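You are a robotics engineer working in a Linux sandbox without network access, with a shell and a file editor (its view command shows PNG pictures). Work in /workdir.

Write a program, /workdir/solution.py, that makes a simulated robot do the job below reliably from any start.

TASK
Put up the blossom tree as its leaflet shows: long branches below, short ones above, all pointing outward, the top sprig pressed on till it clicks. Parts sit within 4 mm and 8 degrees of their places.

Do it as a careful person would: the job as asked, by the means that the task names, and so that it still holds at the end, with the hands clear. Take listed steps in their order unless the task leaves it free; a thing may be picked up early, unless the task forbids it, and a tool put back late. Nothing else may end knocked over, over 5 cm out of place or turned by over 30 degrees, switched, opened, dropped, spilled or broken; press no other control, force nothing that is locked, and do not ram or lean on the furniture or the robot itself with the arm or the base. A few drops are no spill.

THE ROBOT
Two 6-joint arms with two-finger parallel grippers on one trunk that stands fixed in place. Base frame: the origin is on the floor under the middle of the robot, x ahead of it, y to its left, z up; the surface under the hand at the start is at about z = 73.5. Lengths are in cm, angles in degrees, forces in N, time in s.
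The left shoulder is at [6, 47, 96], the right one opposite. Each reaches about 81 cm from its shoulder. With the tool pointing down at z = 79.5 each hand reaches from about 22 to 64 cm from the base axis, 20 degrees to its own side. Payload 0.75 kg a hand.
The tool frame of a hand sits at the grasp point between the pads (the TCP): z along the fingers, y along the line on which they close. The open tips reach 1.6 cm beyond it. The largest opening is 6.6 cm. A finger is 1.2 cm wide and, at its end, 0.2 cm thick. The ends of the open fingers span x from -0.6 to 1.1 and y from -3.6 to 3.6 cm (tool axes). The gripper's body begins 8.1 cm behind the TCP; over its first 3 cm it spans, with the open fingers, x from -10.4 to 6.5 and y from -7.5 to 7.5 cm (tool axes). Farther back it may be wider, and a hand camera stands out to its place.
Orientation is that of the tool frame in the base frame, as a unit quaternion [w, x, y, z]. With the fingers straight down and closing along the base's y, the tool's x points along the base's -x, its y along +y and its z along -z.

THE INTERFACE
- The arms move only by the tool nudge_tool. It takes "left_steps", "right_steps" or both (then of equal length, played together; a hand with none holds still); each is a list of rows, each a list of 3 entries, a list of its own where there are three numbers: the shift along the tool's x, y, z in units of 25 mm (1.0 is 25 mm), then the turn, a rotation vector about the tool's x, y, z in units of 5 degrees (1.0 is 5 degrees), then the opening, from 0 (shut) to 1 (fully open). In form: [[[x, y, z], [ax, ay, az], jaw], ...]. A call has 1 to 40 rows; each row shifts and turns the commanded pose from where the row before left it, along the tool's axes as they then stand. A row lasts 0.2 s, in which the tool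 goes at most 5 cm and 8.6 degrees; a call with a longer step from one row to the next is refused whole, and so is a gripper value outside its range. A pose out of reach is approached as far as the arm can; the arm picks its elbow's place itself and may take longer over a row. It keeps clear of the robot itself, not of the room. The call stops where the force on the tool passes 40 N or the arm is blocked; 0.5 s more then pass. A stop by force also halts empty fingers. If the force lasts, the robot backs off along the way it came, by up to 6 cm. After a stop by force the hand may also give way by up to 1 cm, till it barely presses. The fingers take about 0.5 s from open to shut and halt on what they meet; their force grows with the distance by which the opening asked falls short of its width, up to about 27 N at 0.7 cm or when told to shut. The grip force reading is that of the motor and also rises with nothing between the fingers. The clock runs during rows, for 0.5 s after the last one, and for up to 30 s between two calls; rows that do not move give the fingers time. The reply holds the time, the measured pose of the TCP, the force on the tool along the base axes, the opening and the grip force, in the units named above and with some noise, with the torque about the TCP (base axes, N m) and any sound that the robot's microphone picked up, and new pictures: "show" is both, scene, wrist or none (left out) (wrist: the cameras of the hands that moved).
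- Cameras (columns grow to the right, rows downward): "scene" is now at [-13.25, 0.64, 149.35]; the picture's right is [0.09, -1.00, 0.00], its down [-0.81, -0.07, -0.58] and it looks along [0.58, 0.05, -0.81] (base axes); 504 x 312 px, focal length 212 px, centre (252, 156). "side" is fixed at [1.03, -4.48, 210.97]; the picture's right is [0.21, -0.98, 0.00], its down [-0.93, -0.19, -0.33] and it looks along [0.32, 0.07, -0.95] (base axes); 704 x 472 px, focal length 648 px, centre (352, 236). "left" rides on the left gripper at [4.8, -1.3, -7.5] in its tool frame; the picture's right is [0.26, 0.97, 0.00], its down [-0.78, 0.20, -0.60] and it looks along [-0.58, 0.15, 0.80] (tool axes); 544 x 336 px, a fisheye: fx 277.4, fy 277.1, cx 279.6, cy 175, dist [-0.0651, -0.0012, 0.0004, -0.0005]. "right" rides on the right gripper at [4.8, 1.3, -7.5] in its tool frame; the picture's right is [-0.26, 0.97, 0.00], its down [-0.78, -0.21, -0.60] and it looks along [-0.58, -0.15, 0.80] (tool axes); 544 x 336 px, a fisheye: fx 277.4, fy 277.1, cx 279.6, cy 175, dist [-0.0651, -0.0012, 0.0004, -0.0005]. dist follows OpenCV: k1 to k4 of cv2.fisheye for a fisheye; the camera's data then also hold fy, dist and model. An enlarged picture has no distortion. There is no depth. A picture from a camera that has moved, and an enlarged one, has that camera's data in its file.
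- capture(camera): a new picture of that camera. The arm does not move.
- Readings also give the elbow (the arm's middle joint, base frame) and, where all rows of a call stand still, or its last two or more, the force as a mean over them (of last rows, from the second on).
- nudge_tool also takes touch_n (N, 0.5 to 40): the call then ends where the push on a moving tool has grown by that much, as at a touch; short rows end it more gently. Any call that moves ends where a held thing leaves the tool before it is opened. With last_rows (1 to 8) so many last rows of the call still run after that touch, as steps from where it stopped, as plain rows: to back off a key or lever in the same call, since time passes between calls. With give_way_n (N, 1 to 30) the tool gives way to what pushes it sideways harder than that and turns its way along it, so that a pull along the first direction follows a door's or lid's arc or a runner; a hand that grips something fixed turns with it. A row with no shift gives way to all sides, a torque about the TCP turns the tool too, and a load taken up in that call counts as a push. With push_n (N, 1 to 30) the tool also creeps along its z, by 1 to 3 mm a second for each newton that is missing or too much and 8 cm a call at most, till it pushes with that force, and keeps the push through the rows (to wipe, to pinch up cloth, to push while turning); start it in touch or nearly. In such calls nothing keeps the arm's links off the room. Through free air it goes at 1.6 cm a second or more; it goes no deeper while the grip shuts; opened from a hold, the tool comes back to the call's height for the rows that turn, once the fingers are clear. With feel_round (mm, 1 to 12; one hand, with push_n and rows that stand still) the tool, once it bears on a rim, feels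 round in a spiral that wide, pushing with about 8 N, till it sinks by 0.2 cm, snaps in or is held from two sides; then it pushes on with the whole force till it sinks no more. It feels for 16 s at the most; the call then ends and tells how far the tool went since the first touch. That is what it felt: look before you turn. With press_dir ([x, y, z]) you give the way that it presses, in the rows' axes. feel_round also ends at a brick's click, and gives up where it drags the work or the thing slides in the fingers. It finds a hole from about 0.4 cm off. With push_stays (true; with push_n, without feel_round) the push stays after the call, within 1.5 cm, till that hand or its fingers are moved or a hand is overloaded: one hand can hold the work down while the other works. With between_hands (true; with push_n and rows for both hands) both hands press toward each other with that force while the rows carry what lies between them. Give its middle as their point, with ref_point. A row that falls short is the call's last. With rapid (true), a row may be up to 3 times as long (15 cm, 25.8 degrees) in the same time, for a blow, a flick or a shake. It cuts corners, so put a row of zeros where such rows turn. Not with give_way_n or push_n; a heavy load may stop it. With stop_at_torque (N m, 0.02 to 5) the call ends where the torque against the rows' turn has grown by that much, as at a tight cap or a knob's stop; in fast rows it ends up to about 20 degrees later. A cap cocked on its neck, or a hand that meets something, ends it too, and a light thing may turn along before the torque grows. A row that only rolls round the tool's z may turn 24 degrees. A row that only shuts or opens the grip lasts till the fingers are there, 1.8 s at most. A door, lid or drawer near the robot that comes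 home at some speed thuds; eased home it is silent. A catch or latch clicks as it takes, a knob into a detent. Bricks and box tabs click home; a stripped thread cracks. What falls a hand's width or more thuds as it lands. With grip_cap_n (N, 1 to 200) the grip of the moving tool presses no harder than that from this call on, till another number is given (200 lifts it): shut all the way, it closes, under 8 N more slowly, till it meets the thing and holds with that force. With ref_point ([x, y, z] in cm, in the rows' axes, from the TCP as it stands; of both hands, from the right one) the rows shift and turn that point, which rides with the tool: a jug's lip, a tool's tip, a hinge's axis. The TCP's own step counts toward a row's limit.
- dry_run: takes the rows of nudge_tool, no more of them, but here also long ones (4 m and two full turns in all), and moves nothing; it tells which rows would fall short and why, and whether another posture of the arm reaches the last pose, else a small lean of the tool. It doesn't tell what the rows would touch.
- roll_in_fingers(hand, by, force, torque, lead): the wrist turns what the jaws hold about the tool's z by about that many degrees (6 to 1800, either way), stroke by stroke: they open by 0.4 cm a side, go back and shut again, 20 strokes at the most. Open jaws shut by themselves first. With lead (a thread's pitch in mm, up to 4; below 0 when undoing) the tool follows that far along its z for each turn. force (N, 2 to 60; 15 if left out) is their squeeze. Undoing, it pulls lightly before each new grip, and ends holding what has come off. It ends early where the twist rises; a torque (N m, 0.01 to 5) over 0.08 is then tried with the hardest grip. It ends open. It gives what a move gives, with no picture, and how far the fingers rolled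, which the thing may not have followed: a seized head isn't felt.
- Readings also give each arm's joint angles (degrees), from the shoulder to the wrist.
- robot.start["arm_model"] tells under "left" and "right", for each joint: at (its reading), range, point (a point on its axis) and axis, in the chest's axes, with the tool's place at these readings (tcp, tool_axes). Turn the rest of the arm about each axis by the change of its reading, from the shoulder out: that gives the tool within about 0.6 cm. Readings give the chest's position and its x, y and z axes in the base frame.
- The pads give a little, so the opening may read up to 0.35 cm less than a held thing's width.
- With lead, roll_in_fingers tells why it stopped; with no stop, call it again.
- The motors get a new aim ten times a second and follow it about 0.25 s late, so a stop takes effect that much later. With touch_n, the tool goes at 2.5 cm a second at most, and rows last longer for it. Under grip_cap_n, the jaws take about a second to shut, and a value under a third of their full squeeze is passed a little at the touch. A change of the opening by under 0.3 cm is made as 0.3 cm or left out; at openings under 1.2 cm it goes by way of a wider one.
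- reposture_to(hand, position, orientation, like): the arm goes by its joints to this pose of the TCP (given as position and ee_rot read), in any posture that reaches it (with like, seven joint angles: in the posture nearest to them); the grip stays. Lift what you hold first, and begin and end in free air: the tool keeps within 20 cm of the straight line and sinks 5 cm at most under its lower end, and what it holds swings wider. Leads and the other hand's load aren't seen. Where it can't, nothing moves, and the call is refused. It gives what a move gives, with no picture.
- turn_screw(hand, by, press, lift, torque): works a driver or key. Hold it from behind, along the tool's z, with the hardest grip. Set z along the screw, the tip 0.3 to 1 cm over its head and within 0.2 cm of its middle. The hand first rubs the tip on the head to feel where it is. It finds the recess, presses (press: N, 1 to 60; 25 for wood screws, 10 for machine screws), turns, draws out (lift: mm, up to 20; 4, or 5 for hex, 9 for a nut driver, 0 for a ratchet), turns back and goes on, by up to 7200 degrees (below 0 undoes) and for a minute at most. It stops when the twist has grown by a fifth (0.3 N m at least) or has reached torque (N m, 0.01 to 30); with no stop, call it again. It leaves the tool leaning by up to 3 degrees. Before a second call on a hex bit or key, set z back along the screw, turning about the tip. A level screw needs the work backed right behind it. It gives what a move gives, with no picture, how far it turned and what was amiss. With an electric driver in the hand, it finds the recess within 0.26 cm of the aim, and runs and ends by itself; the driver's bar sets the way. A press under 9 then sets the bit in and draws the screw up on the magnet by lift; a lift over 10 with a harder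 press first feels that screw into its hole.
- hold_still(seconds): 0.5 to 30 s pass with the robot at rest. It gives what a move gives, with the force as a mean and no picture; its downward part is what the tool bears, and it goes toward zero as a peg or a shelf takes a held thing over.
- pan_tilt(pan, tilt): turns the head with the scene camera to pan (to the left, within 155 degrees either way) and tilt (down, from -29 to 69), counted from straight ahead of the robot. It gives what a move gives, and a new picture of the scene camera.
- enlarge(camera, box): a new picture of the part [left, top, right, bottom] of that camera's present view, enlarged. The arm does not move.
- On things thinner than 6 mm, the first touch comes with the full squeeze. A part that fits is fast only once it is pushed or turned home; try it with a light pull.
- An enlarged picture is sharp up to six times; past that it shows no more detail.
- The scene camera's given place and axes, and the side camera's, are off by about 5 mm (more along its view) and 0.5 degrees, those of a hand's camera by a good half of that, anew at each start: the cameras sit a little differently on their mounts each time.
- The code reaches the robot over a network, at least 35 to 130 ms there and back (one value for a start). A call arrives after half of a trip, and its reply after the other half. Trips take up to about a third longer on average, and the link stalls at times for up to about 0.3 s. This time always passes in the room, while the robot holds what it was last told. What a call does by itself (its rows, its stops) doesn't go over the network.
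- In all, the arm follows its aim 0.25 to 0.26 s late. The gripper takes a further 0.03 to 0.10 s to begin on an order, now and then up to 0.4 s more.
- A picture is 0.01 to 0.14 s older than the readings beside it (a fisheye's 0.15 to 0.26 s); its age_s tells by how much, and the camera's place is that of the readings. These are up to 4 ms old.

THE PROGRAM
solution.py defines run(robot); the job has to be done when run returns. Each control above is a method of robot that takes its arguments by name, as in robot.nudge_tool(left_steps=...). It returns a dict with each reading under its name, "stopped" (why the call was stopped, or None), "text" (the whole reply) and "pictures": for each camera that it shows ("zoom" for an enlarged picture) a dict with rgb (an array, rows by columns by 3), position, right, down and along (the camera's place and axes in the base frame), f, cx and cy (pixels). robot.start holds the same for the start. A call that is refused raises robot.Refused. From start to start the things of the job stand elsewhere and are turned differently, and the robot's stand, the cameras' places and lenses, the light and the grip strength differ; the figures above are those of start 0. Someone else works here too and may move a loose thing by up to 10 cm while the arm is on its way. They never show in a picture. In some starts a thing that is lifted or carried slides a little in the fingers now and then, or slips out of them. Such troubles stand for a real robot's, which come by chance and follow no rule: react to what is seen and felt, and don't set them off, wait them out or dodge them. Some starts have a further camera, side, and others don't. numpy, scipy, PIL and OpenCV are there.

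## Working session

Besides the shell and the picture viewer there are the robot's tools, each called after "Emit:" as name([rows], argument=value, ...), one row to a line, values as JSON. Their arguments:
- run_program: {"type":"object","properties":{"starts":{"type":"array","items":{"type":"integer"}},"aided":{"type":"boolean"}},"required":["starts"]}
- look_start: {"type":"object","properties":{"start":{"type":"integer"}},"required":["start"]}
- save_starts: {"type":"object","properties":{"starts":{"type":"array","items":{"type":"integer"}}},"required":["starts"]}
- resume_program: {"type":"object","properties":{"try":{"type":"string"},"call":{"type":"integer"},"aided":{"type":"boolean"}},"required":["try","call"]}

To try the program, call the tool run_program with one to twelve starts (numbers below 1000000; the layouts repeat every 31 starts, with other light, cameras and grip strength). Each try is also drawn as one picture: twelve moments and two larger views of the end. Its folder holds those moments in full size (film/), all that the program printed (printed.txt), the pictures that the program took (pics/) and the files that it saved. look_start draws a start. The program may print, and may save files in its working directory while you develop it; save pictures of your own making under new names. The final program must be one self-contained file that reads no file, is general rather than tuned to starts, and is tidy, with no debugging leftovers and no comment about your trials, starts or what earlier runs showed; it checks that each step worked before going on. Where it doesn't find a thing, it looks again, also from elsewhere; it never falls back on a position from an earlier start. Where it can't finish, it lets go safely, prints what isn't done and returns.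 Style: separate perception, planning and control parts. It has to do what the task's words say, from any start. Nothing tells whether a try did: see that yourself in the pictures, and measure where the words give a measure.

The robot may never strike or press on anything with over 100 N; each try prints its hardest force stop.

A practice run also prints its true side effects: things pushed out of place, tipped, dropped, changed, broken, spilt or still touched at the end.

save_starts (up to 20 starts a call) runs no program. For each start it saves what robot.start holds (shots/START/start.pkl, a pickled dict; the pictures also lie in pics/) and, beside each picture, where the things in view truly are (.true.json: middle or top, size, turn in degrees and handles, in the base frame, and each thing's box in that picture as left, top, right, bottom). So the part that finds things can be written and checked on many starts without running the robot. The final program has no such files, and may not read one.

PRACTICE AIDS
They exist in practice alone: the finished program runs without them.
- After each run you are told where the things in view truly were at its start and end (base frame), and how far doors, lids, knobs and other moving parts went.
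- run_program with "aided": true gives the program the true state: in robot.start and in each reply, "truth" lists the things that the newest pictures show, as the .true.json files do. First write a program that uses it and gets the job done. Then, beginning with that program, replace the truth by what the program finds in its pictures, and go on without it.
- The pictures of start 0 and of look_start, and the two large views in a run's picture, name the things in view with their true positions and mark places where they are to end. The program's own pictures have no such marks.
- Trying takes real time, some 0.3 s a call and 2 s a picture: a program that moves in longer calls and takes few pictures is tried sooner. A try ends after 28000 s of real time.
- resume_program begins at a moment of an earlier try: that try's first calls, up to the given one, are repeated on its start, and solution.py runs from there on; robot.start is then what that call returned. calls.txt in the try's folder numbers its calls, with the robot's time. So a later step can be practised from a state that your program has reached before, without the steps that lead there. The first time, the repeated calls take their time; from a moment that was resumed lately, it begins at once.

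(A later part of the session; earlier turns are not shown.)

```bash
cd /workdir; cat src/n_job.py; cat src/l_plan.py
```

```text
from m_skills import *

MOST_STEPS, MOST_SETBACKS, MOST_SEARCHES, MOST_RECOUNTS = 150, 30, 4, 2
TALLEST = BOARD_TOP + 9.5
MISHAPS = (Setback, ArithmeticError, LookupError, ValueError)  # a fit or a plan that breaks down is a setback too
SEARCH_SPOTS = [(0, 0), (2, -19), (2, 19), (-22, -17), (-22, 17), (-22, 0), (-24, -36), (-24, 36), (0, -38), (0, 38)]


class Impasse(Exception):
    """The job can't be finished."""


class Job(Skills):
    """Keeps the picture of the room up to date, and builds the tree in the leaflet's order."""

    def __init__(self, robot):
        super().__init__(robot)
        self.uncalibrated, self.sightings = list(HANDS), dict.fromkeys(HANDS, 0)
        self.surveyed, self.searches, self.recounts = False, 0, 0

    def nearer_hand(self, point):
        """The free hand that is best placed to look at a point."""
        return min((hand for hand in HANDS if not self.room.load(hand)), key=lambda hand: norm(point - SHOULDER[hand]))

    def stand_clear(self):
        """Take both hands out of the scene camera's view; one with a load waits over an open spot."""
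        room = self.room
        if load := room.held():
            self.squeeze(load)
            load.sure = False
            if self.emptied(load.hand):
                room.belief.hand_to(load, None, room.joints)
                if load is room.trunk or not room.lodging(load):
                    room.forget(load)
        hands = sorted(HANDS, key=lambda hand: bool(room.load(hand)))
        for hand in hands:
            self.retreat(hand)
        for hand in sorted(hands, key=lambda hand: (bool(room.load(hand)), -self.reach(hand).gap(room.posture(hand), 8.0))):
            if room.load(hand):
                self.go(hand, self.planner.waiting_place(room.load(hand)))
            else:
                self.park(hand)

    def update(self, views):
        """Find, in a far view, what isn't known."""
        room, eyes = self.room, self.eyes
        for body, find in ((room.pot, eyes.find_pot), (room.trunk, eyes.find_trunk)):
            if not room.known(body):
                find(views)
        room.book()
        eyes.find_parts(views)

    def survey(self):
        """Look over the whole table with the scene camera, and check what is known against it."""
        room, eyes = self.room, self.eyes
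        eyes.turn_head(*RANDOM.uniform(-4, 4, 2) * ("scene" in eyes.lenses))
        views = [eyes.panorama()]
        eyes.find_board(views[0])
        if not room.known(room.board):
            raise Setback("the board can't be made out")
        for body in (room.pot, room.trunk):
            if room.known(body) and not body.hand:
                before = room.place(body)
                if eyes.track(views, {body: 2 * STANDING}) or eyes.presence(views, body) > -1:
                    body.sure = body.sure and apart(before, room.place(body))[0] < 0.7
                else:
                    room.forget(body)
        self.update(views)
        if room.known(room.trunk):
            eyes.check_tree(views)
        self.surveyed = True

    def calibrate(self):
        """Learn the arms' offsets from views of the trunk and the pot."""
        room = self.room
        targets = [body for body in (room.trunk, room.trunk, room.trunk, room.pot, room.trunk) if room.known(body)]
        for hand in self.uncalibrated[:] if targets else ():
            used, lost = [], 0
            for body in 2 * targets:
                if self.sightings[hand] < 5 and self.face(hand, self.marks(body), used, distance=(22, 30), above=TALLEST):
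                    seen = self.eyes.track(self.picture([hand], body), {body: 0.2 * STANDING})
                    self.sightings[hand], lost = self.sightings[hand] + seen, 0 if seen else lost + 1
                    if lost == 2:
                        raise Setback(f"the {body.model.name} is not where it was")
            if self.sightings[hand] < 3:
                raise Setback(f"the {hand} hand's camera has seen too little")
            self.uncalibrated.remove(hand)
            self.park(hand)

    def inspect(self, body):
        """Take two close views of a loose thing, or of the place where it was."""
        room, centre, used, views = self.room, self.room.middle(body), [], []
        nearer, marks = self.nearer_hand(centre), np.r_[self.marks(body), apply(room.place(body), [body.model.heart] * 2) + 3 * UP]
        for hand in (nearer, nearer, OTHER[nearer], OTHER[nearer]):
            if len(views) < 2 and self.face(hand, marks, used, distance=(19, 28), above=TALLEST):
                views += self.shoot([hand], centre, 11 if body is room.trunk else 9)
        if body is room.trunk and views:
            if not self.eyes.track(views, {body: spread(0.3, 3)}):
                self.eyes.find_trunk(views)
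            body.sure = room.known(body)
        elif len(views) == 2:
            self.eyes.find_parts(views, centre)
        room.book()

    def take_stock(self):
        """Look closely at each loose thing that isn't known for sure; it takes both hands, free and calibrated."""
        room, visited = self.room, []
        while not self.uncalibrated and not room.held():
            bodies = room.loose() + [room.trunk] * (room.known(room.trunk) and not room.planted)
            doubtful = [body for body in bodies if not body.sure and sum(norm(spot - room.middle(body)) < 4 for spot in visited) < 3]
            if not doubtful:
                return
            body = min(doubtful, key=lambda body: room.middle(body)[1])
            visited.append(room.middle(body))
            self.inspect(body)

    def search(self, kinds):
        """Go over the table with the hands' cameras till these kinds of things are all there."""
        room = self.room
        if self.searches == MOST_SEARCHES:
            raise Impasse("not found: " + ", ".join(model.name for model in kinds))
        self.searches, self.surveyed = self.searches + 1, False
        for x, y in SEARCH_SPOTS:
            centre = apply(room.place(room.board), [x, y, 2])
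            hand = self.nearer_hand(centre)
            if self.face(hand, centre + circle(8, 0, 6), [], distance=(32, 42), rise=(50, 89)) and (views := self.shoot([hand], centre, 17)):
                self.update(views)
                self.take_stock()
            if not kinds & room.missing():
                return
        for part in room.loose():
            part.sure = False

    def deliver(self, body):
        """Bring a held part a step nearer to its place; one that has no way there is laid down."""
        room, planner = self.room, self.planner
        body.failures += 1
        if body.model is not room.due() or body.failures > 4:
            return self.lay_down(body)
        if not body.sure:
            self.measure(body)
        seats = planner.seats(body.model)
        cost, seat, q = (np.inf, None, None) if body.grasp.rough or on_peg(body.model, body.grasp.point) else planner.best_put(body, seats)
        if cost > HAND_OVER:
            takes = planner.takes(body, planner.outlook(body.model, seats, [body]))
            for k in np.argsort(takes)[:6]:
                grasp = grasps_for(body.model).each[k]
                if takes[k] + 0.5 < min(cost, 2 * DETOUR) and (meeting := planner.meeting(body, grasp)):
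                    return self.hand_over(body, grasp, *meeting)
        planner.dead_ends = 0 if np.isfinite(cost) else planner.dead_ends + 1
        return self.lay_down(body) if planner.dead_ends else self.insert(body, seat, q)

    def advance(self):
        """Take the next step."""
        room = self.room
        self.calibrate()
        self.take_stock()
        missing, lodged = room.missing(), next((body for body in [room.trunk] + room.parts if room.lodging(body)), None)
        if missing & {POT, TRUNK}:
            self.search(missing & {POT, TRUNK})
        elif room.held():
            self.deliver(room.held())
        elif lodged and lodged.sure:
            self.push_in(self.planner.firm_pick(lodged))
        elif lodged:
            self.revisit(lodged, self.nearer_hand(room.middle(lodged)))
        elif room.due() in missing or missing and not self.searches:
            self.search(missing)
        elif room.due():
            self.take_next()

    def take_next(self):
        room, planner = self.room, self.planner
        pick, aside = planner.next_pick()
        if not pick.body:
            raise Setback(f"no {room.due().name} can be got at")
        if pick.stroke is not None:
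            planner.pokes_left, planner.misses, self.surveyed = planner.pokes_left - 1, [], False
            return self.poke(pick)
        if aside and pick.body is room.trunk:
            planner.slides_left, planner.dead_ends = planner.slides_left - 1, 0
            return self.slide_tree(pick, planner.slide.leg)
        self.pick_up(pick)
        if aside:
            self.lay_down(pick.body)

    def finished(self):
        """Whether the tree stands complete; a part that still lies about casts doubt on those of its kind on the tree."""
        room = self.room
        if room.due() or not room.parts or self.recounts == MOST_RECOUNTS:
            return not room.due()
        self.recounts += 1
        self.take_stock()
        for index in list(room.mounted):
            if any(part.sure and part.model is PLACES[index][0] for part in room.parts):
                room.doubt(index)
        return False

    def work(self):
        """Go on until a fresh look shows the tree standing; after a setback, stand clear and look again."""
        room, setbacks = self.room, 0
        for _ in range(MOST_STEPS):
            try:
                if not (self.surveyed and room.due()):
                    if room.known(room.board):
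                        self.stand_clear()
                    self.survey()
                    if self.finished():
                        return
                self.advance()
            except MISHAPS as setback:
                print(f"Setback: {setback}.")
                setbacks, self.surveyed = setbacks + 1, False
                if setbacks == MOST_SETBACKS:
                    break
        raise Impasse("too many attempts")

    def give_up(self):
        """Lay down what is held, take the hands away, and tell what isn't done."""
        room = self.room
        for hand in HANDS if room.known(room.board) else ():
            with suppress(*MISHAPS):
                if room.load(hand):
                    self.lay_down(room.load(hand))
                self.retreat(hand)
                self.park(hand)
        undone = ["trunk"] * (not room.planted) + [model.name for index, (model, _) in enumerate(PLACES) if index not in room.mounted]
        print("Not mounted:", ", ".join(undone))


def run(robot):
    job = Job(robot)
    try:
        job.swing_aside()
        job.work()
        print("The tree stands, and the sprig has clicked on.")
    except (Impasse, *MISHAPS) as reason:
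        print(f"Giving up: {reason}.")
        job.give_up()
from operator import attrgetter
from k_control import *

HAND_OVER, DETOUR, NO_WAY, AWKWARD, BLOCKED, BURIED = 3.0, 12.0, 36.0, 6.0, 15.0, 9.0
LIFT, HOVER, POKE, MOST_SLIDES, MOST_POKES = 3.0, 1.2, 4.0, 5, 12
COST = attrgetter("cost")


def strain(q, slack=0.0):
    """Drawback of working in these postures; infinite near a limit or with a straight wrist."""
    margin = np.degrees(np.concatenate([np.minimum(q - JOINT_LOW, JOINT_HIGH - q), np.abs(q[..., 4:5]) - np.radians(5)], -1))
    cost = (1.5 * np.square(np.maximum(1 - margin / 18, 0)) + 2 * np.maximum(2.5 - margin, 0)).sum(-1)
    return np.where(margin.min(-1) < 2.5 - 2 * slack, np.inf, cost)


def action_costs(hand, now, things, tools, widths, slack=0.0):
    """For rows of tool poses to go through, with the fingers opened for a width: the drawback and the first posture."""
    q = np.moveaxis(inverse(hand, tools), -2, 1)
    cost = strain(q, slack).max(-1) + np.where(np.ptp(q, axis=2).max(-1) > 0.7, np.inf, travel(now, q[:, :, 0]) / 250)
    q, cost = q[np.arange(len(q)), cost.argmin(1)], cost.min(1)
    gap, least = np.ones(len(q)), 0.15 - 0.2 * slack
    for width in np.unique(widths):
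        reach, balls = Reach(hand, things, width + PLAY), padded(width + PLAY)
        for moment in range(tools.shape[1]):
            rows = np.flatnonzero((widths == width) & (gap > least) & np.isfinite(cost))
            if len(rows):
                gap[rows] = np.minimum(gap[rows], clearance(things, carry(tools[rows, moment], balls), 1.0))
                if moment in (0, tools.shape[1] - 1):
                    gap[rows] = np.minimum(gap[rows], reach.arm_gap(q[rows, moment], 1.5) - 0.3)
    return np.where(gap > least, cost + 2.5 * (1 - gap) ** 2 + 25 * np.maximum(0.15 - gap, 0), np.inf), q[:, 0]


def coming(tools):
    """The tool poses of a grasp: backed off, half way, lifted, and at the thing."""
    return np.stack([tools @ shift(z=-BACK), tools @ shift(z=-BACK / 2), shift(z=LIFT) @ tools, tools], 1)


def leaving(tools, high):
    """The tool poses of a release: that high over the place, half way, backed off, half way, and at the place."""
    return np.stack([shift(z=high) @ tools, shift(z=high / 2) @ tools, tools @ shift(z=-BACK), tools @ shift(z=-BACK / 2), tools], 1)


def tree(trunk, filled):
    """Shapes and poses of a trunk with these places filled."""
    return [(TRUNK.shape, trunk)] + [(PLACES[index][0].shape, trunk @ PLACES[index][1]) for index in filled]


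def pushed(model, T, point, stroke):
    """Where a lying part ends when this point of it is pushed along a level stroke."""
    balls = carry(T, model.shape.balls)
    levers, weights = np.r_[balls[:, :3], [point]] * [1, 1, 0], balls[:, 3] ** 2
    levers -= np.average(levers[:-1], 0, weights)
    squares = np.square(levers).sum(1)
    return moved(T, np.r_[stroke, np.cross(levers[-1], stroke) / (np.average(squares[:-1], 0, weights) + squares[-1])], point)


class Pick(NamedTuple):
    """A way to get at a thing; with a stroke, the fingers don't grip it but push it, to where it is expected to end."""
    cost: float
    body: Body = None
    hand: str = None
    grasp: Grasp = None
    posture: np.ndarray = None
    stroke: np.ndarray = None
    end: np.ndarray = None


class Slide(NamedTuple):
    """A move of the whole tree over the board, its first straight leg, and the loose parts in its way."""
    cost: float
    leg: np.ndarray
    whole: np.ndarray
    struck: set


NO_SLIDE = Slide(0.0, np.eye(4), np.eye(4), set())


class Planner:
    """Chooses parts, grasps, hand-overs and seats, each by the least drawback."""

    def __init__(self, room):
        self.room, self.misses, self.dead_ends = room, [], 0
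        self.slide, self.slides_left, self.pokes_left = NO_SLIDE, MOST_SLIDES, MOST_POKES

    def scenery(self, *without):
        """All but the arms; the fingertips may brush the board."""
        return self.room.things(without) + self.room.furniture(sunk=0.3)

    def all_puts(self, model, things, seat, slack=0.0):
< truncated lines 330-426 >
...red:
            if part not in urgent and (pick := self.best_pick([part])).body:
                return pick, True
        ahead = self.outlook(model, self.seats(model), due * (model is TRUNK))
        for bodies in (urgent, due):
            if (pick := self.best_pick(bodies, ahead)).body:
                return pick, False
        for body in due:
            for part in room.loose():
                if part is not body and part.sure and self.hinders(part, body) and (pick := self.best_pick([part])).body:
                    return pick, True
        return self.best_pick(due, ahead, slack=1.5 + 0.5 * RANDOM.random()), False

    def hinders(self, part, body):
        return np.isfinite(self.pick_costs(body.model, self.room.place(body), self.scenery(body, part))[0]).any()

    def moved_tree(self, move):
        return [(shape, move @ T) for shape, T in self.room.things(self.room.parts)]

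    def awkwardness(self, move):
        """How hard the free places are to fill, after this move of the whole tree."""
        room = self.room
        pot, trunk = move @ room.place(room.pot), move @ room.place(room.trunk)
        costs = [self.ease(pot, trunk, [k], range(4 if k < 4 else 7))[0] for k in range(len(PLACES)) if k not in room.mounted]
        return 0.7 * max(costs) + 0.3 * np.mean(costs)

    def hardship(self):
        """The same as the tree stands; it counts as blocked once parts keep being laid down for want of a way to their seats."""
        return BLOCKED if self.dead_ends > 3 else self.awkwardness(np.eye(4))

    def burdens(self, move):
        """How hard each part near the tree is to get at, after this move of the whole tree."""
        things = self.moved_tree(move) + self.room.furniture(sunk=0.3)
        return np.array([self.access(part.model, self.room.place(part), things) for part in self.near_parts()])

    def legs(self, before, turns):
        """The straight slides of the whole tree, from where an earlier move has taken it, that keep it on the board and off the holders."""
        room = self.room
        pot, board = before @ room.place(room.pot), room.place(room.board)
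        balls = np.concatenate([carry(T, shape.balls) for shape, T in self.moved_tree(before)])

        def clear(gaps):
            return (gaps >= np.minimum(gaps[0] + np.linspace(-0.1, 0.6, len(gaps)), 0.6)).all()

        for far, heading, yaw in grid((4.4, 8, 12), range(60, 301, 30), turns):
            step = np.r_[spin(2, np.radians(heading)) @ [far, 0, 0], 0, 0, np.radians(yaw)]
            moves = np.array([moved(np.eye(4), t * step, pot[:3, 3]) for t in np.linspace(0, 1, 8)])
            swept, inside = carry(moves, balls), (BOARD_HALF - np.abs((inv(board) @ moves @ pot)[:, :2, 3])).min(1)
            if clear(clearance(room.furniture()[2:], swept)) and inside.min() > min(inside[0] - 0.5, 6):
                struck = {part for part in room.loose() if not clear(clearance([(part.model.shape, room.place(part))], swept))}
                yield Slide(0.25 * far + 0.01 * abs(yaw), moves[-1], moves[-1] @ before, struck)

    def detours(self):
        """Slides in two legs, one for each place that they lead to."""
        slides = [Slide(first.cost + second.cost, first.leg, second.whole, first.struck | second.struck)
                  for first in self.legs(np.eye(4), [0]) for second in self.legs(first.whole, [0])]
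        pot = self.room.middle(self.room.pot)
        return {tuple(apply(slide.whole, pot) // 4): slide for slide in sorted(slides, key=COST, reverse=True)}.values()

    def gainful(self, slides):
        """Of these slides, best first, those that are worth their trouble; they also count the parts that they would bury as struck."""
        now, burdens, near, options = self.hardship(), self.burdens(np.eye(4)), self.near_parts(), []
        buried = burdens == NO_WAY
        for slide in slides:
            relief, after = now - self.awkwardness(slide.whole), self.burdens(slide.whole)
            hindering = slide.struck | {part for part, loss in zip(near, after - burdens) if loss > 2.5}
            gain = (relief if now >= AWKWARD else min(relief, 0)) + BURIED * (after[buried] < NO_WAY).sum() - slide.cost - 0.7 * len(hindering)
            if gain > 0 and not any(part in slide.struck for part, lost in zip(near, buried) if lost):
                options.append(slide._replace(cost=-gain, struck=hindering))
        return sorted(options, key=COST)

    def plan_slide(self):
        """If the tree stands too far off, or buries a part: a pick of its trunk to slide it by, or of a part in the way of that."""
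        room, self.slide = self.room, NO_SLIDE
        if not self.slides_left or self.hardship() < AWKWARD and NO_WAY not in self.burdens(np.eye(4)):
            return None
        trunk, grasps = room.place(room.trunk), grasps_for(TRUNK)
        cost, q = self.pick_costs(TRUNK, trunk, self.scenery(room.trunk))
        for slide in self.gainful(self.legs(np.eye(4), (-20, 0, 20))) or self.gainful(self.detours()):
            things = [thing for thing in self.moved_tree(slide.leg) if thing[0] is not TRUNK.shape] + room.furniture()
            total = cost + self.pick_costs(TRUNK, slide.leg @ trunk, things)[0] + 0.5 * grasps.point[:, 2]
            side, k = np.unravel_index(total.argmin(), total.shape)
            pick = self.best_pick(slide.struck) if slide.struck else Pick(total[side, k], room.trunk, HANDS[side], grasps.each[k], q[side, k])
            if np.isfinite(total[side, k]) and pick.body:
                self.slide = slide
                return pick
        return None

    def strokes(self, body, count=40000):
        """Ways to set the fingertips down beside a lying part and draw them through it, easiest first."""
        room, T, tools = self.room, self.room.place(body), all_turns()[all_turns()[:, 2, 2] < -0.55]
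        balls, fingertips = carry(T, body.model.shape.balls), carry(tools, gripper(PLAY).balls[gripper(PLAY).balls[:, 2] > 0])
        floor = (balls[:, 2] - balls[:, 3]).min() - room.floor_gap(body.model, T[None])[0]
        tools[:, :3, 3] = -1.6 * tools[:, :3, 2]
        tools[:, 2, 3] = floor + 0.45 - (fingertips[..., 2] - fingertips[..., 3]).min(-1)
        tools, targets = RANDOM.choice(tools, count), RANDOM.choice(balls[balls[:, 2] < balls[:, 2].min() + 1.2], count)
        headings, runs = spin(2, RANDOM.uniform(0, 2 * np.pi, count))[..., 0], targets[:, 3:] + RANDOM.uniform(1, 4, (count, 1))
        tools[:, :2, 3] += (targets[:, :3] - runs * headings)[:, :2]
        strokes, picks = (runs + POKE - 1) * headings, []
        for hand in HANDS:
            rows = np.flatnonzero(in_range(inverse(hand, tools)).any(1))[:4000]
            swept = np.stack([tools[rows]] * 4 + [tools[rows] @ shift(z=-BACK)], 1)
            swept[:, :, :3, 3] += np.array([0, 0.33, 0.67, 1, 1])[:, None] * strokes[rows, None]
            (come, postures), (sweep, _) = (action_costs(hand, room.posture(hand), things, poses, np.zeros(len(rows)), 1.0)
                                            for things, poses in ((self.scenery(), coming(tools[rows])), (self.scenery(body), swept)))
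            picks += [Pick(cost, body, hand, Grasp(inv(T) @ tools[k], 0.0, apply(inv(T) @ tools[k], UP)), q, strokes[k],
                           pushed(body.model, T, targets[k, :3], POKE * headings[k]))
                      for k, cost, q in zip(rows, come + sweep, postures) if np.isfinite(cost)]
        return sorted(picks, key=COST)

    def plight(self, part, end):
        """Drawback of pushing a part to a pose: for being far off, near the board's edge or near other things, and for running into them."""
        room, start, shape = self.room, self.room.place(part), part.model.shape
        gaps = clearance(room.things([part]) + room.furniture()[2:], carry(np.array([start, blend(start, end, 0.5), end]), shape.balls))
        far = min(norm(end[:3, 3] - shoulder) for shoulder in SHOULDER.values())
        beyond = (np.abs(apply(inv(room.place(room.board)) @ end, shape.middle)[:2]) - BOARD_HALF).max()
        return max(far - 55, 0) + 2 * max(beyond + 5, 0) - gaps[2] + NO_WAY * (gaps.min() < min(gaps[0], 0) - 0.2)

    def best_poke(self, part, things):
        picks = [pick._replace(cost=0.3 * pick.cost + self.plight(part, pick.end)) for pick in self.strokes(part)[:600]]
        picks = [pick._replace(cost=pick.cost + 0.5 * self.access(part.model, pick.end, things)) for pick in sorted(picks, key=COST)[:40]]
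        return min(picks, key=COST, default=Pick(np.inf))

    def plan_poke(self):
        """If a part lies where it can't be gripped, or keeps being missed: a push that leaves it better placed."""
        room, things = self.room, self.moved_tree(np.eye(4)) + self.room.furniture(sunk=0.3)
        for part in room.loose() if self.pokes_left else ():
            if part.sure and not room.plugged(part) and (len(self.missed(part)) > 3 or self.access(part.model, room.place(part), things) == NO_WAY):
                if (pick := self.best_poke(part, things)).cost < self.plight(part, room.place(part)) + 0.5 * NO_WAY:
                    return pick
        return None

    def best_put(self, body, seats):
        """For a part as it is held: the drawback, the seat, and the posture over it."""
        room, (drawbacks, poses) = self.room, map(np.array, zip(*seats))
        tools = room.place(room.host(body.model)) @ poses @ inv(room.belief.value[body])
        cost, q = action_costs(body.hand, room.posture(body.hand), self.scenery(body), leaving(tools, DEPTH[body.model.name] + HOVER),
                               np.full(len(seats), body.grasp.width), slack=1.0)
        cost += drawbacks + body.failures * RANDOM.uniform(0, 3, len(cost))
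        return cost.min(), poses[cost.argmin()], q[cost.argmin()]

    def takes(self, body, ahead):
        """The drawback of each firm grasp with which the other hand could take the part over."""
        grasps, hold = grasps_for(body.model), inv(self.room.belief.value[body])
        onward = ahead[HANDS.index(OTHER[body.hand])]
        cost = HAND_OVER + grasps.beside(hold, body.grasp.width, np.isfinite(onward) & grasps.apart_from(apply(hold, [0, 0, 0.9]))) + onward
        return cost + body.failures * RANDOM.uniform(0, 1.5, len(cost))

    def meeting(self, body, grasp):
        """Postures, over the board and low, in which one hand offers the part and the other comes up to it."""
        room, giver, taker = self.room, body.hand, OTHER[body.hand]
        board, things, T = room.place(room.board), self.scenery(body), np.tile(all_turns(), (4, 1, 1))
        spots = RANDOM.uniform([-30, -24, 9], [0, 24, 36], (len(T), 3))
        T[:, :3, 3] = apply(board, spots) - apply(T, [body.model.shape.middle])[:, 0]
        giving, taking = T @ inv(room.belief.value[body]), T @ grasp.tool
        cost = 0.05 * spots[:, 2] + 0.12 * np.maximum(-22 - spots[:, 0], 0)
        for hand, tools in ((giver, giving), (taker, taking)):
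            q = inverse(hand, tools)
            cost = cost + (strain(q) + travel(room.posture(hand), q) / 150).min(1)
        order = np.argsort(cost)[:min(800, np.isfinite(cost).sum())]
        order = order[clearance(things, carry(T[order], body.model.shape.balls)) > SAFE_GAP + 0.5] if len(order) else order
        if not len(order):
            return None
        backed = [np.stack([tools[order] @ shift(z=-back) for back in backs], 1) for tools, backs in ((giving, (0, BACK)), (taking, (BACK, 0)))]
        (give, offered), (take, poised) = (action_costs(hand, room.posture(hand), things, tools, np.full(len(order), width))
                                           for hand, tools, width in zip((giver, taker), backed, (body.grasp.width, grasp.width)))
        total = cost[order] + give + take
        for k in np.argsort(total)[:min(20, np.isfinite(total).sum())]:
            gaps = [Reach(hand, things + [(arm_shape(OTHER[hand], other), np.eye(4))], 2).gap(q)
                    for hand, q, other in ((giver, offered[k], poised[k]), (taker, poised[k], offered[k]))]
            if min(gaps) > 1.5:
                return offered[k], poised[k]
        return None

    def open_spots(self, body):
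        """Ways to lay a held part flat on the board, clear of the rest: drawbacks, its poses, and the postures over them."""
        room, model, hand = self.room, body.model, body.hand
        balls = carry(all_turns(), model.shape.balls)
        lowest = (balls[..., 2] - balls[..., 3]).min(-1)
        weight = np.average(balls[..., 2], -1, model.shape.balls[:, 3] ** 2) - lowest
        turns = RANDOM.integers(len(weight), size=12000)
        T, cost = all_turns()[turns], 3 * (weight - weight.min())[turns]
        T[:, :2, 3] = RANDOM.uniform([-28, -25], [8, 25], (len(T), 2)) - apply(T, [model.shape.middle])[:, 0, :2]
        T[:, 2, 3] = 0.1 - lowest[turns]
        on_board = (np.abs(apply(T, model.shape.balls[:, :3])[..., :2]) < np.array(BOARD_HALF) - 1.5).all((1, 2))
        T, others = room.place(room.board) @ T, room.things([body]) + room.furniture()[2:]
        cost += np.where(on_board, 0, np.inf) + strain(inverse(hand, T @ inv(room.belief.value[body]))).min(1)
        if room.known(room.pot):
            pots = apply(np.array([self.slide.leg, self.slide.whole]), [room.middle(room.pot)])[:, 0, :2]
            cost += 0.4 * np.maximum(22 - np.linalg.norm(apply(T, [model.shape.middle])[..., :2] - pots, axis=-1).min(1), 0)
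        T, cost = T[np.argsort(cost)[:1500]], np.sort(cost)[:1500]
        gap = clearance(others, carry(T, model.shape.balls))
        action, q = action_costs(hand, room.posture(hand), self.scenery(body), leaving(T @ inv(room.belief.value[body]), LIFT),
                                 np.full(len(T), body.grasp.width), slack=0.5)
        cost += action + np.where(gap > 0.7, 3 - gap, np.inf)
        if not np.isfinite(cost).any():
            raise Setback(f"there is no room to lay the {model.name} down")
        return cost, T, q

    def waiting_place(self, body):
        """A posture over an open spot, if possible where the other hand's camera can come."""
        cost, T, q = self.open_spots(body)
        return q[(cost + 0.1 * np.abs(T[:, 1, 3]) + RANDOM.uniform(0, 2, len(cost))).argmin()]

    def resting_place(self, body):
        """The posture over an open spot from which the part is easily taken on its way again."""
        room, model, (cost, T, q) = self.room, body.model, self.open_spots(body)
        if not (room.known(room.pot) and room.known(room.trunk)):
            return q[cost.argmin()]
        ahead = self.outlook(model, self.seats(model), [body]) if model is room.due() else 0.0
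        things = self.scenery(body) + [(shape, self.slide.whole @ T) for shape, T in self.grown(SPRIG) if model is not TRUNK]
        tried = np.argsort(cost + RANDOM.uniform(0, 5, len(cost)))[:min(30, np.isfinite(cost).sum())]
        return q[min(tried, key=lambda k: cost[k] + self.access(model, T[k], things, ahead))]
```

```bash
cd /workdir; grep -n -B22 -A3 "does not go down" runs/042_start51/log.txt | cut -c1-200 | head -120
```

```text
241-[329 633s] best_put 2.5
242-[329 633s] insert short  [  39   47   49 -137  -61  109]
243-[334 647s]  obs l:sh 6/9 r:sh 10/11 s:sh 2/2 l:tr 49/52 r:tr 68/84 s:tr 57/70 -> short 0.03cm 0.3d  trunk 0.02cm 0.0d 
244-[334 647s]  offset [ 0.09 -0.16  3.12] [-0.  -0.2 -0.2] F [-1.3, 1.5, 2.1]
245-[334 647s]  enter short 
246-[338 649s]   obs l:sh 4/8 r:sh 12/12 s:sh 3/3 l:tr 50/53 r:tr 66/81 s:tr 54/68 -> short 0.01cm 0.2d  trunk 0.02cm 0.1d 
247-[338 649s]   offset [0.02 0.02 2.57] [0.1 0.3 0.4] F [-2.2, 1.1, 1.3]
248-[343 659s]   settle 0.12 0.2d -> 0.15 0.4d in 4
249-[347 661s]   obs l:sh 3/3 r:sh 11/12 s:sh 3/4 l:tr 45/49 r:tr 56/71 s:tr 44/60 -> short 0.03cm 0.4d  trunk 0.05cm 0.3d 
250-[347 661s]   offset [0.02 0.03 1.42] [ 0.6 -0.4  0. ] F [0.6, -2.0, 3.4]
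251-[347 661s]  fix short 
252-[348 664s]   force left [-9.3, 8.9, 10.5] follow
253-[348 664s]   slide push_home [-1.12  0.18 -0.99] 1.2d F [-9.3, 8.9, 10.5]
254-[351 664s]   obs l:sh 3/3 r:sh 12/13 s:sh 3/4 l:tr 46/49 r:tr 59/71 s:tr 47/61 -> short 0.04cm 0.8d  trunk 0.11cm 0.9d 
255-[351 664s]   offset [0.03 0.03 1.37] [ 0.8 -0.9 -0.4] F [-9.3, 8.9, 10.5]
256-[352 667s]   force left [-8.5, 8.0, 11.4] follow
257-[352 667s]   slide push_home [-1.42  0.12 -1.13] 1.5d F [-8.5, 8.0, 11.4]
258-[355 667s]   obs l:sh 3/4 r:sh 12/13 s:sh 3/4 l:tr 44/47 r:tr 57/70 s:tr 44/54 -> short 0.10cm 1.3d  trunk 0.11cm 1.1d 
259-[355 667s]   offset [0.02 0.02 1.4 ] [ 1.  -0.8 -1.1] F [-8.5, 8.0, 11.4]
260-[356 670s]   slide push_home [-1.71  0.2  -1.29] 2.0d F [-0.3, 2.6, 13.7]
261-[359 670s]   obs l:sh 1/3 r:sh 12/13 s:sh 2/3 l:tr 43/46 r:tr 56/69 s:tr 45/58 -> short 0.12cm 2.0d  trunk 0.15cm 1.4d 
262-[359 670s]   offset [ 0.04 -0.01  1.46] [ 1.1 -0.7 -0.6] F [-0.3, 2.6, 13.7]
263:[359 670s]   SETBACK the short does not go down
264-[359 670s] stand_clear
265-[360 673s]  shut left 1.28 32.1
266-[360 673s]  retreat right
--
277-[372 690s] best_put 5.2
278-[372 690s] takes 7.9
279-[372 690s] insert short  [  38   46   54 -131  -57  105]
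280-[377 703s]  obs l:sh 6/9 r:sh 10/10 s:sh 12/12 l:tr 47/49 r:tr 77/102 s:tr 64/73 -> short 0.04cm 0.1d  trunk 0.06cm 0.2d 
281-[377 703s]  offset [-0.    0.15  3.36] [0. 0. 0.] F [0.1, -0.8, 2.0]
282-[377 703s]  enter short 
283-[381 706s]   obs l:sh 4/7 r:sh 12/12 s:sh 12/12 l:tr 48/50 r:tr 70/92 s:tr 60/69 -> short 0.02cm 0.1d  trunk 0.00cm 0.0d 
284-[381 706s]   offset [-0.    0.04  2.81] [-0.1  0.1  0. ] F [2.3, -1.7, 2.9]
285-[386 716s]   settle 0.12 0.2d -> 0.14 0.1d in 4
286-[390 718s]   obs l:sh 2/3 r:sh 11/11 s:sh 10/11 l:tr 43/48 r:tr 64/84 s:tr 50/61 -> short 0.03cm 0.4d  trunk 0.03cm 0.2d 
287-[390 718s]   offset [0.04 0.01 1.52] [-0.2 -0.4 -0.5] F [0.4, -1.1, 4.1]
288-[390 718s]  fix short 
289-[391 721s]   slide push_home [-1.44  0.29 -0.88] 1.8d F [3.8, -0.9, 13.2]
290-[394 721s]   obs l:sh 1/2 r:sh 9/11 s:sh 10/12 l:tr 42/44 r:tr 65/84 s:tr 53/66 -> short 0.12cm 2.0d  trunk 0.19cm 1.5d 
291-[394 721s]   offset [0.05 0.01 1.54] [ 0.2 -1.   0.2] F [3.8, -0.9, 13.2]
292-[395 725s]   slide push_home [-1.63  0.11 -1.11] 1.7d F [-5.0, 6.1, 12.9]
293-[398 725s]   obs l:sh 2/3 r:sh 9/10 s:sh 10/11 l:tr 42/45 r:tr 64/85 s:tr 51/65 -> short 0.09cm 1.3d  trunk 0.08cm 0.6d 
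294-[398 725s]   offset [0.04 0.02 1.57] [ 0.4 -0.9  0.1] F [-5.0, 6.1, 12.9]
295-[399 728s]   force left [-8.0, 9.1, 16.2] follow
296-[399 728s]   slide push_home [-1.86  0.15 -1.29] 1.9d F [-8.0, 9.1, 16.2]
297-[402 728s]   obs l:sh 2/2 r:sh 9/10 s:sh 10/11 l:tr 42/45 r:tr 63/85 s:tr 53/66 -> short 0.07cm 1.5d  trunk 0.07cm 0.6d 
298-[402 728s]   offset [0.04 0.01 1.6 ] [ 0.2 -0.9  0.2] F [-8.0, 9.1, 16.2]
299:[402 728s]   SETBACK the short does not go down
300-[402 728s] stand_clear
301-[403 730s]  force left [-7.1, 7.0, 15.4] grip
302-[403 730s]  shut left 1.31 31.9
--
315-[416 748s] takes 7.9
316-[416 748s] insert short  [  37   44   60 -123  -52   97]
317-[422 765s]  obs l:sh 3/8 r:sh 15/16 s:sh 14/14 l:tr 47/51 r:tr 54/70 s:tr 57/68 -> short 0.08cm 0.4d  trunk 0.03cm 0.2d 
318-[422 765s]  offset [ 0.04 -0.12  2.94] [0.6 0.4 0.4] F [-2.2, 2.8, 1.6]
319-[422 765s]  enter short 
320-[426 768s]   obs l:sh 3/6 r:sh 14/15 s:sh 13/14 l:tr 46/48 r:tr 52/69 s:tr 55/65 -> short 0.04cm 0.2d  trunk 0.01cm 0.0d 
321-[426 768s]   offset [ 0.01 -0.17  2.43] [-0.1  0.3  0.2] F [-8.2, 6.0, 0.6]
322-[431 778s]   settle 0.14 0.3d -> 0.14 0.3d in 4
323-[435 779s]   obs l:sh 2/3 r:sh 12/13 s:sh 11/13 l:tr 41/44 r:tr 49/66 s:tr 49/62 -> short 0.03cm 0.4d  trunk 0.01cm 0.2d 
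324-[435 779s]   offset [ 0.04 -0.03  1.65] [-0.2 -0.6 -0.4] F [-0.1, -0.4, 3.4]
325-[435 779s]  fix short 
326-[436 783s]   slide push_home [-1.66  0.26 -0.79] 2.0d F [-5.3, 4.7, 9.6]
327-[439 783s]   obs l:sh 1/2 r:sh 13/13 s:sh 11/13 l:tr 43/46 r:tr 54/71 s:tr 50/64 -> short 0.05cm 1.4d  trunk 0.20cm 1.7d 
328-[439 783s]   offset [0.09 0.08 1.77] [ 1.7 -2.3  0.8] F [-5.3, 4.7, 9.6]
329-[440 787s]   force left [-9.6, 10.0, 11.3] follow
330-[440 787s]   slide push_home [-1.88  0.36 -1.07] 2.1d F [-9.6, 10.0, 11.3]
331-[443 787s]   obs l:sh 0/2 r:sh 13/14 s:sh 12/13 l:tr 42/46 r:tr 57/75 s:tr 55/68 -> short 0.03cm 0.3d  trunk 0.22cm 1.6d 
332-[443 787s]   offset [0.1  0.08 1.78] [ 2.5 -2.3 -0.1] F [-9.6, 10.0, 11.3]
333-[444 791s]   force left [-12.7, 13.2, 13.5] follow
334-[444 791s]   slide push_home [-2.12  0.17 -1.26] 2.0d F [-12.7, 13.2, 13.5]
335-[447 791s]   obs l:sh 1/2 r:sh 13/14 s:sh 12/13 l:tr 41/45 r:tr 56/73 s:tr 58/70 -> short 0.04cm 0.5d  trunk 0.11cm 0.8d 
336-[447 791s]   offset [0.1  0.06 1.78] [ 1.4 -2.  -0.2] F [-12.7, 13.2, 13.5]
337:[447 791s]   SETBACK the short does not go down
338-[447 791s] stand_clear
339-[448 794s]  force left [-10.1, 11.4, 12.6] grip
340-[448 794s]  shut left 1.28 32.5
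--
362-[481 836s]   obs l:sh 1/2 r:sh 10/11 s:sh 11/13 l:tr 42/45 r:tr 60/73 s:tr 51/61 -> short 0.01cm 0.0d  trunk 0.03cm 0.4d 
363-[481 836s]   offset [0.09 0.07 1.76] [ 0.3 -0.7  0.3] F [1.4, -0.8, 3.8]
364-[482 838s]   slide enter [-0.83  0.08 -0.46] 0.8d F [-8.0, 5.3, 5.3]
365-[485 838s]   obs l:sh 1/2 r:sh 11/11 s:sh 11/13 l:tr 41/45 r:tr 60/73 s:tr 50/61 -> short 0.01cm 0.3d  trunk 0.02cm 0.3d 
366-[485 838s]   offset [0.09 0.07 1.75] [ 0.1 -1.  -0.1] F [-8.0, 5.3, 5.3]
367-[485 838s]  enter short 
368-[489 841s]   obs l:sh 2/4 r:sh 12/12 s:sh 12/14 l:tr 43/45 r:tr 63/79 s:tr 55/66 -> short 0.04cm 0.1d  trunk 0.05cm 0.4d 
369-[489 841s]   offset [-0.03 -0.02  2.47] [-0.8  0.2 -0.1] F [-1.3, 0.2, -5.3]
370-[494 850s]   settle 0.07 0.3d -> 0.13 0.2d in 4
371-[498 852s]   obs l:sh 2/3 r:sh 10/11 s:sh 11/13 l:tr 41/44 r:tr 58/71 s:tr 49/61 -> short 0.04cm 0.2d  trunk 0.01cm 0.1d 
372-[498 852s]   offset [0.03 0.03 1.68] [-0.2 -0.2  0.4] F [-6.4, 5.4, 5.2]
373-[498 852s]  fix short 
374-[499 856s]   slide push_home [-1.69  0.24 -0.84] 1.9d F [1.5, -0.8, 12.4]
375-[502 856s]   obs l:sh 1/2 r:sh 11/12 s:sh 12/13 l:tr 43/46 r:tr 61/77 s:tr 49/58 -> short 0.05cm 0.8d  trunk 0.14cm 1.3d 
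376-[502 856s]   offset [0.11 0.08 1.78] [ 0.9 -2.   0. ] F [1.5, -0.8, 12.4]
377-[503 859s]   slide push_home [-1.97  0.37 -0.97] 2.0d F [-8.1, 8.8, 10.6]
378-[506 859s]   obs l:sh 1/1 r:sh 12/13 s:sh 11/12 l:tr 42/45 r:tr 63/83 s:tr 51/63 -> short 0.01cm 0.3d  trunk 0.20cm 1.6d 
379-[506 859s]   offset [0.12 0.13 1.83] [ 2.  -2.6  0.6] F [-8.1, 8.8, 10.6]
380-[507 863s]   force left [-8.6, 8.8, 13.1] follow
381-[507 863s]   slide push_home [-2.19  0.25 -1.21] 2.3d F [-8.6, 8.8, 13.1]
382-[510 863s]   obs l:sh 1/2 r:sh 12/13 s:sh 12/13 l:tr 42/46 r:tr 65/86 s:tr 52/64 -> short 0.02cm 0.3d  trunk 0.13cm 0.8d 
383-[510 863s]   offset [0.13 0.11 1.83] [ 1.5 -2.3  0.3] F [-8.6, 8.8, 13.1]
384:[510 863s]   SETBACK the short does not go down
385-[510 863s] stand_clear
386-[511 866s]  force left [-8.3, 8.7, 12.4] grip
387-[511 866s]  shut left 1.28 31.6
```

```bash
cd /workdir; sed -n '387,470p' runs/042_start51/log.txt | cut -c1-170; grep -n "DEPTH\b" src/e_kit.py src/d_models.py | head; ls runs/042_start51/ov | grep -E "^0(347|351|435|439|49|50)"
```

```text
[511 866s]  shut left 1.28 31.6
[511 866s]  retreat right
[511 866s]  retreat left
[512 868s]  park right
[515 885s] survey
[522 886s]  obs s:po 85/98 -> pot 0.04cm 0.0d 
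[522 886s]  obs s:tr 93/124 -> trunk 0.40cm 3.3d 
[522 886s]  parts sh[32 24]/61? sure 3 of 4
[522 886s] ---- step short cpu 114
[522 886s] lay_down short
[522 886s]  seats [0.   2.06 2.11]
[525 900s]  obs l:sh 9/12 s:sh 8/8 -> short 0.02cm 0.6d 
[526 903s]  slide lay_down [-0.48  0.02 -0.47] 0.9d F [-1.7, 0.3, 8.3]
[528 906s] ---- step short cpu 117
[528 906s] inspect short
[532 911s]  parts sh[59 23]/44 sure 4 of 4
[532 911s] seats [0.   2.01 2.1 ]
[532 911s] pick_up short left site0 cost 1.8
[534 921s]  obs l:sh 15/16 -> short 0.12cm 0.3d 
[535 923s]  settle 0.16 0.2d -> 0.16 0.2d in 0
[536 925s]  slide come_up [ 0.02  0.02 -0.14] 0.2d F [1.7, -1.3, 2.0]
[537 926s]  shut left 1.28 32.1
[538 928s]  measure short
[540 928s]   obs l:sh 9/11 s:sh 2/2 -> short 0.09cm 0.4d 
[540 928s] ---- step short cpu 122
[540 928s] seats [0.   1.99 2.03]
[540 928s] best_put 3.9
[540 928s] takes 7.5
[540 928s] insert short  [ 39  48  48  40  61 115]
[546 949s]  obs l:sh 7/10 r:sh 16/16 s:sh 14/14 l:tr 32/39 r:tr 75/98 s:tr 62/73 -> short 0.06cm 0.6d  trunk 0.05cm 0.2d 
[546 949s]  offset [ 0.   -0.03  3.07] [-0.4  0.1  0.9] F [0.7, -0.3, 2.0]
[546 949s]  enter short 
[550 951s]   obs l:sh 7/10 r:sh 15/15 s:sh 12/14 l:tr 31/38 r:tr 74/93 s:tr 61/70 -> short 0.04cm 0.2d  trunk 0.02cm 0.0d 
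[550 951s]   offset [ 0.07 -0.14  2.83] [ 0.1 -0.1 -0.4] F [0.8, -2.0, 1.4]
[555 961s]   settle 0.20 0.3d -> 0.21 0.3d in 4
[559 962s]   obs l:sh 7/10 r:sh 11/11 s:sh 10/10 l:tr 19/24 r:tr 64/84 s:tr 52/62 -> short 0.03cm 0.3d  trunk 0.01cm 0.1d 
[559 962s]   offset [0.02 0.02 1.52] [0.1 0.1 0.1] F [0.2, -1.1, 1.4]
[559 962s]  fix short 
[560 966s]   slide push_home [ 0.57 -0.08 -0.52] 0.7d F [-2.5, 3.0, 5.4]
[563 966s]   obs l:sh 6/9 r:sh 9/9 s:sh 7/9 l:tr 14/20 r:tr 64/81 s:tr 47/58 -> short 0.03cm 0.5d  trunk 0.04cm 0.5d 
[563 966s]   offset [0.04 0.01 0.65] [ 0.3 -0.8 -0.2] F [-2.5, 3.0, 5.4]
[564 969s]   slide push_home [ 0.72 -0.03 -0.73] 0.8d F [-6.7, 6.6, 7.0]
[567 969s]   obs l:sh 6/9 r:sh 9/9 s:sh 8/9 l:tr 14/20 r:tr 63/81 s:tr 47/58 -> short 0.00cm 0.2d  trunk 0.01cm 0.1d 
[567 969s]   offset [0.04 0.   0.65] [-0.1 -0.8 -0.1] F [-6.7, 6.6, 7.0]
[568 972s]   slide push_home [ 1.09 -0.13 -0.85] 1.3d F [1.7, 0.1, 10.9]
[571 972s]   obs l:sh 7/9 r:sh 9/9 s:sh 7/9 l:tr 14/20 r:tr 62/81 s:tr 48/61 -> short 0.09cm 1.4d  trunk 0.10cm 0.9d 
[571 972s]   offset [0.05 0.01 0.68] [ 0.3 -0.8  0. ] F [1.7, 0.1, 10.9]
[576 977s]   obs l:tr 46/61 r:tr 77/100 s:tr 54/68 -> trunk 0.18cm 1.1d 
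[576 977s]   obs l:sh 12/12 r:sh 9/9 s:sh 9/11 -> short 0.11cm 1.7d 
[576 977s]   offset [-0.05 -0.01  0.02] [-0.1  1.7  0. ] F None
[576 977s] ---- step short cpu 128
[576 977s] seats [0.   0.08]
[576 977s] pick_up short right site1 cost 4.7
[578 982s]  obs r:sh 17/20 -> short 0.32cm 0.2d 
[579 984s]  settle 0.12 0.4d -> 0.12 0.4d in 0
[580 986s]  slide come_up [ 0.01 -0.01 -0.1 ] 0.1d F [2.2, -0.4, 2.1]
[581 987s]  shut right 0.67 31.8
[582 989s]  measure short
[584 989s]   obs r:sh 2/2 s:sh 15/15 -> short 0.07cm 0.5d 
[584 989s] ---- step short cpu 130
[584 989s] seats [0.   0.06]
[584 989s] takes 4.6
[584 989s] hand_over short site2 [  35   24   91   66   59 -113] [ 40  17 101  76  45 -23]
[588 999s]  obs l:sh 11/11 r:sh 2/7 -> short 0.14cm 0.7d 
[589 1002s]  settle 0.09 0.3d -> 0.09 0.3d in 0
[590 1003s]  slide come_up [-0.07  0.09 -0.12] 0.2d F [-4.8, 4.8, 1.0]
[591 1005s]  shut left 0.9 32.6
[596 1008s]  obs r:sh 14/20 l:sh 2/3 s:sh 12/14 -> short 0.09cm 0.6d 
[596 1008s] ---- step short cpu 131
[596 1008s] seats [0.   0.07]
[596 1008s] best_put 0.7
[596 1008s] insert short  [  46   39   56   -9   49 -119]
[602 1022s]  obs l:sh 2/3 r:sh 14/16 s:sh 7/8 l:tr 3/15 r:tr 51/65 s:tr 44/55 -> short 0.12cm 0.8d  trunk 0.05cm 0.2d 
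[602 1022s]  offset [-0.03 -0.11  3.32] [-0.5 -0.3  0.6] F [1.6, -2.1, 1.8]
[602 1022s]  enter short 
[606 1024s]   obs l:sh 2/3 r:sh 13/15 s:sh 5/6 l:tr 10/17 r:tr 49/63 s:tr 43/52 -> short 0.04cm 0.3d  trunk 0.05cm 0.1d 
[606 1024s]   offset [-0.15 -0.11  2.64] [ 0.  -0.2 -0.1] F [0.2, -1.8, 1.8]
[611 1034s]   settle 0.24 0.3d -> 0.07 0.2d in 4
[615 1036s]   obs l:sh 2/3 r:sh 11/12 s:sh 5/7 l:tr 16/24 r:tr 46/61 s:tr 42/49 -> short 0.02cm 0.3d  trunk 0.01cm 0.4d 
[615 1036s]   offset [0.02 0.01 1.41] [-0.2  0.2 -0.2] F [-0.3, 0.0, 2.3]
[615 1036s]  fix short 
[621 1043s]   obs l:tr 45/61 r:tr 44/60 s:tr 56/72 -> trunk 0.02cm 0.3d 
[621 1043s]   obs l:sh 11/11 r:sh 12/12 s:sh 10/12 -> short 0.10cm 1.5d 
[621 1043s]   offset [-0.04  0.01  0.03] [0.2 1.5 0. ] F None
src/e_kit.py:81:DEPTH = {"trunk": MOSS_TOP - TRUNK_SEATS[0][2, 3], "long": BRANCH_PEG, "short": BRANCH_PEG, "sprig": PIN_TOP - TRUNK_TOP}
0347_short_trunk.jpg
0351_short_trunk.jpg
0435_short_trunk.jpg
0439_short_trunk.jpg
0498_short_trunk.jpg
0502_short_trunk.jpg
0506_short_trunk.jpg
```

```bash
cd /workdir; cat > dev/q.py <<'E'
import cv2,numpy as np
d='/workdir/runs/042_start51/ov/'
cv2.imwrite('/tmp/m.png',np.vstack([cv2.imread(d+f'{k}_short_trunk.jpg')[:,:1320] for k in ('0338','0347','0439')]))
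E
dev/py dev/q.py
```

```text
(no output)
```

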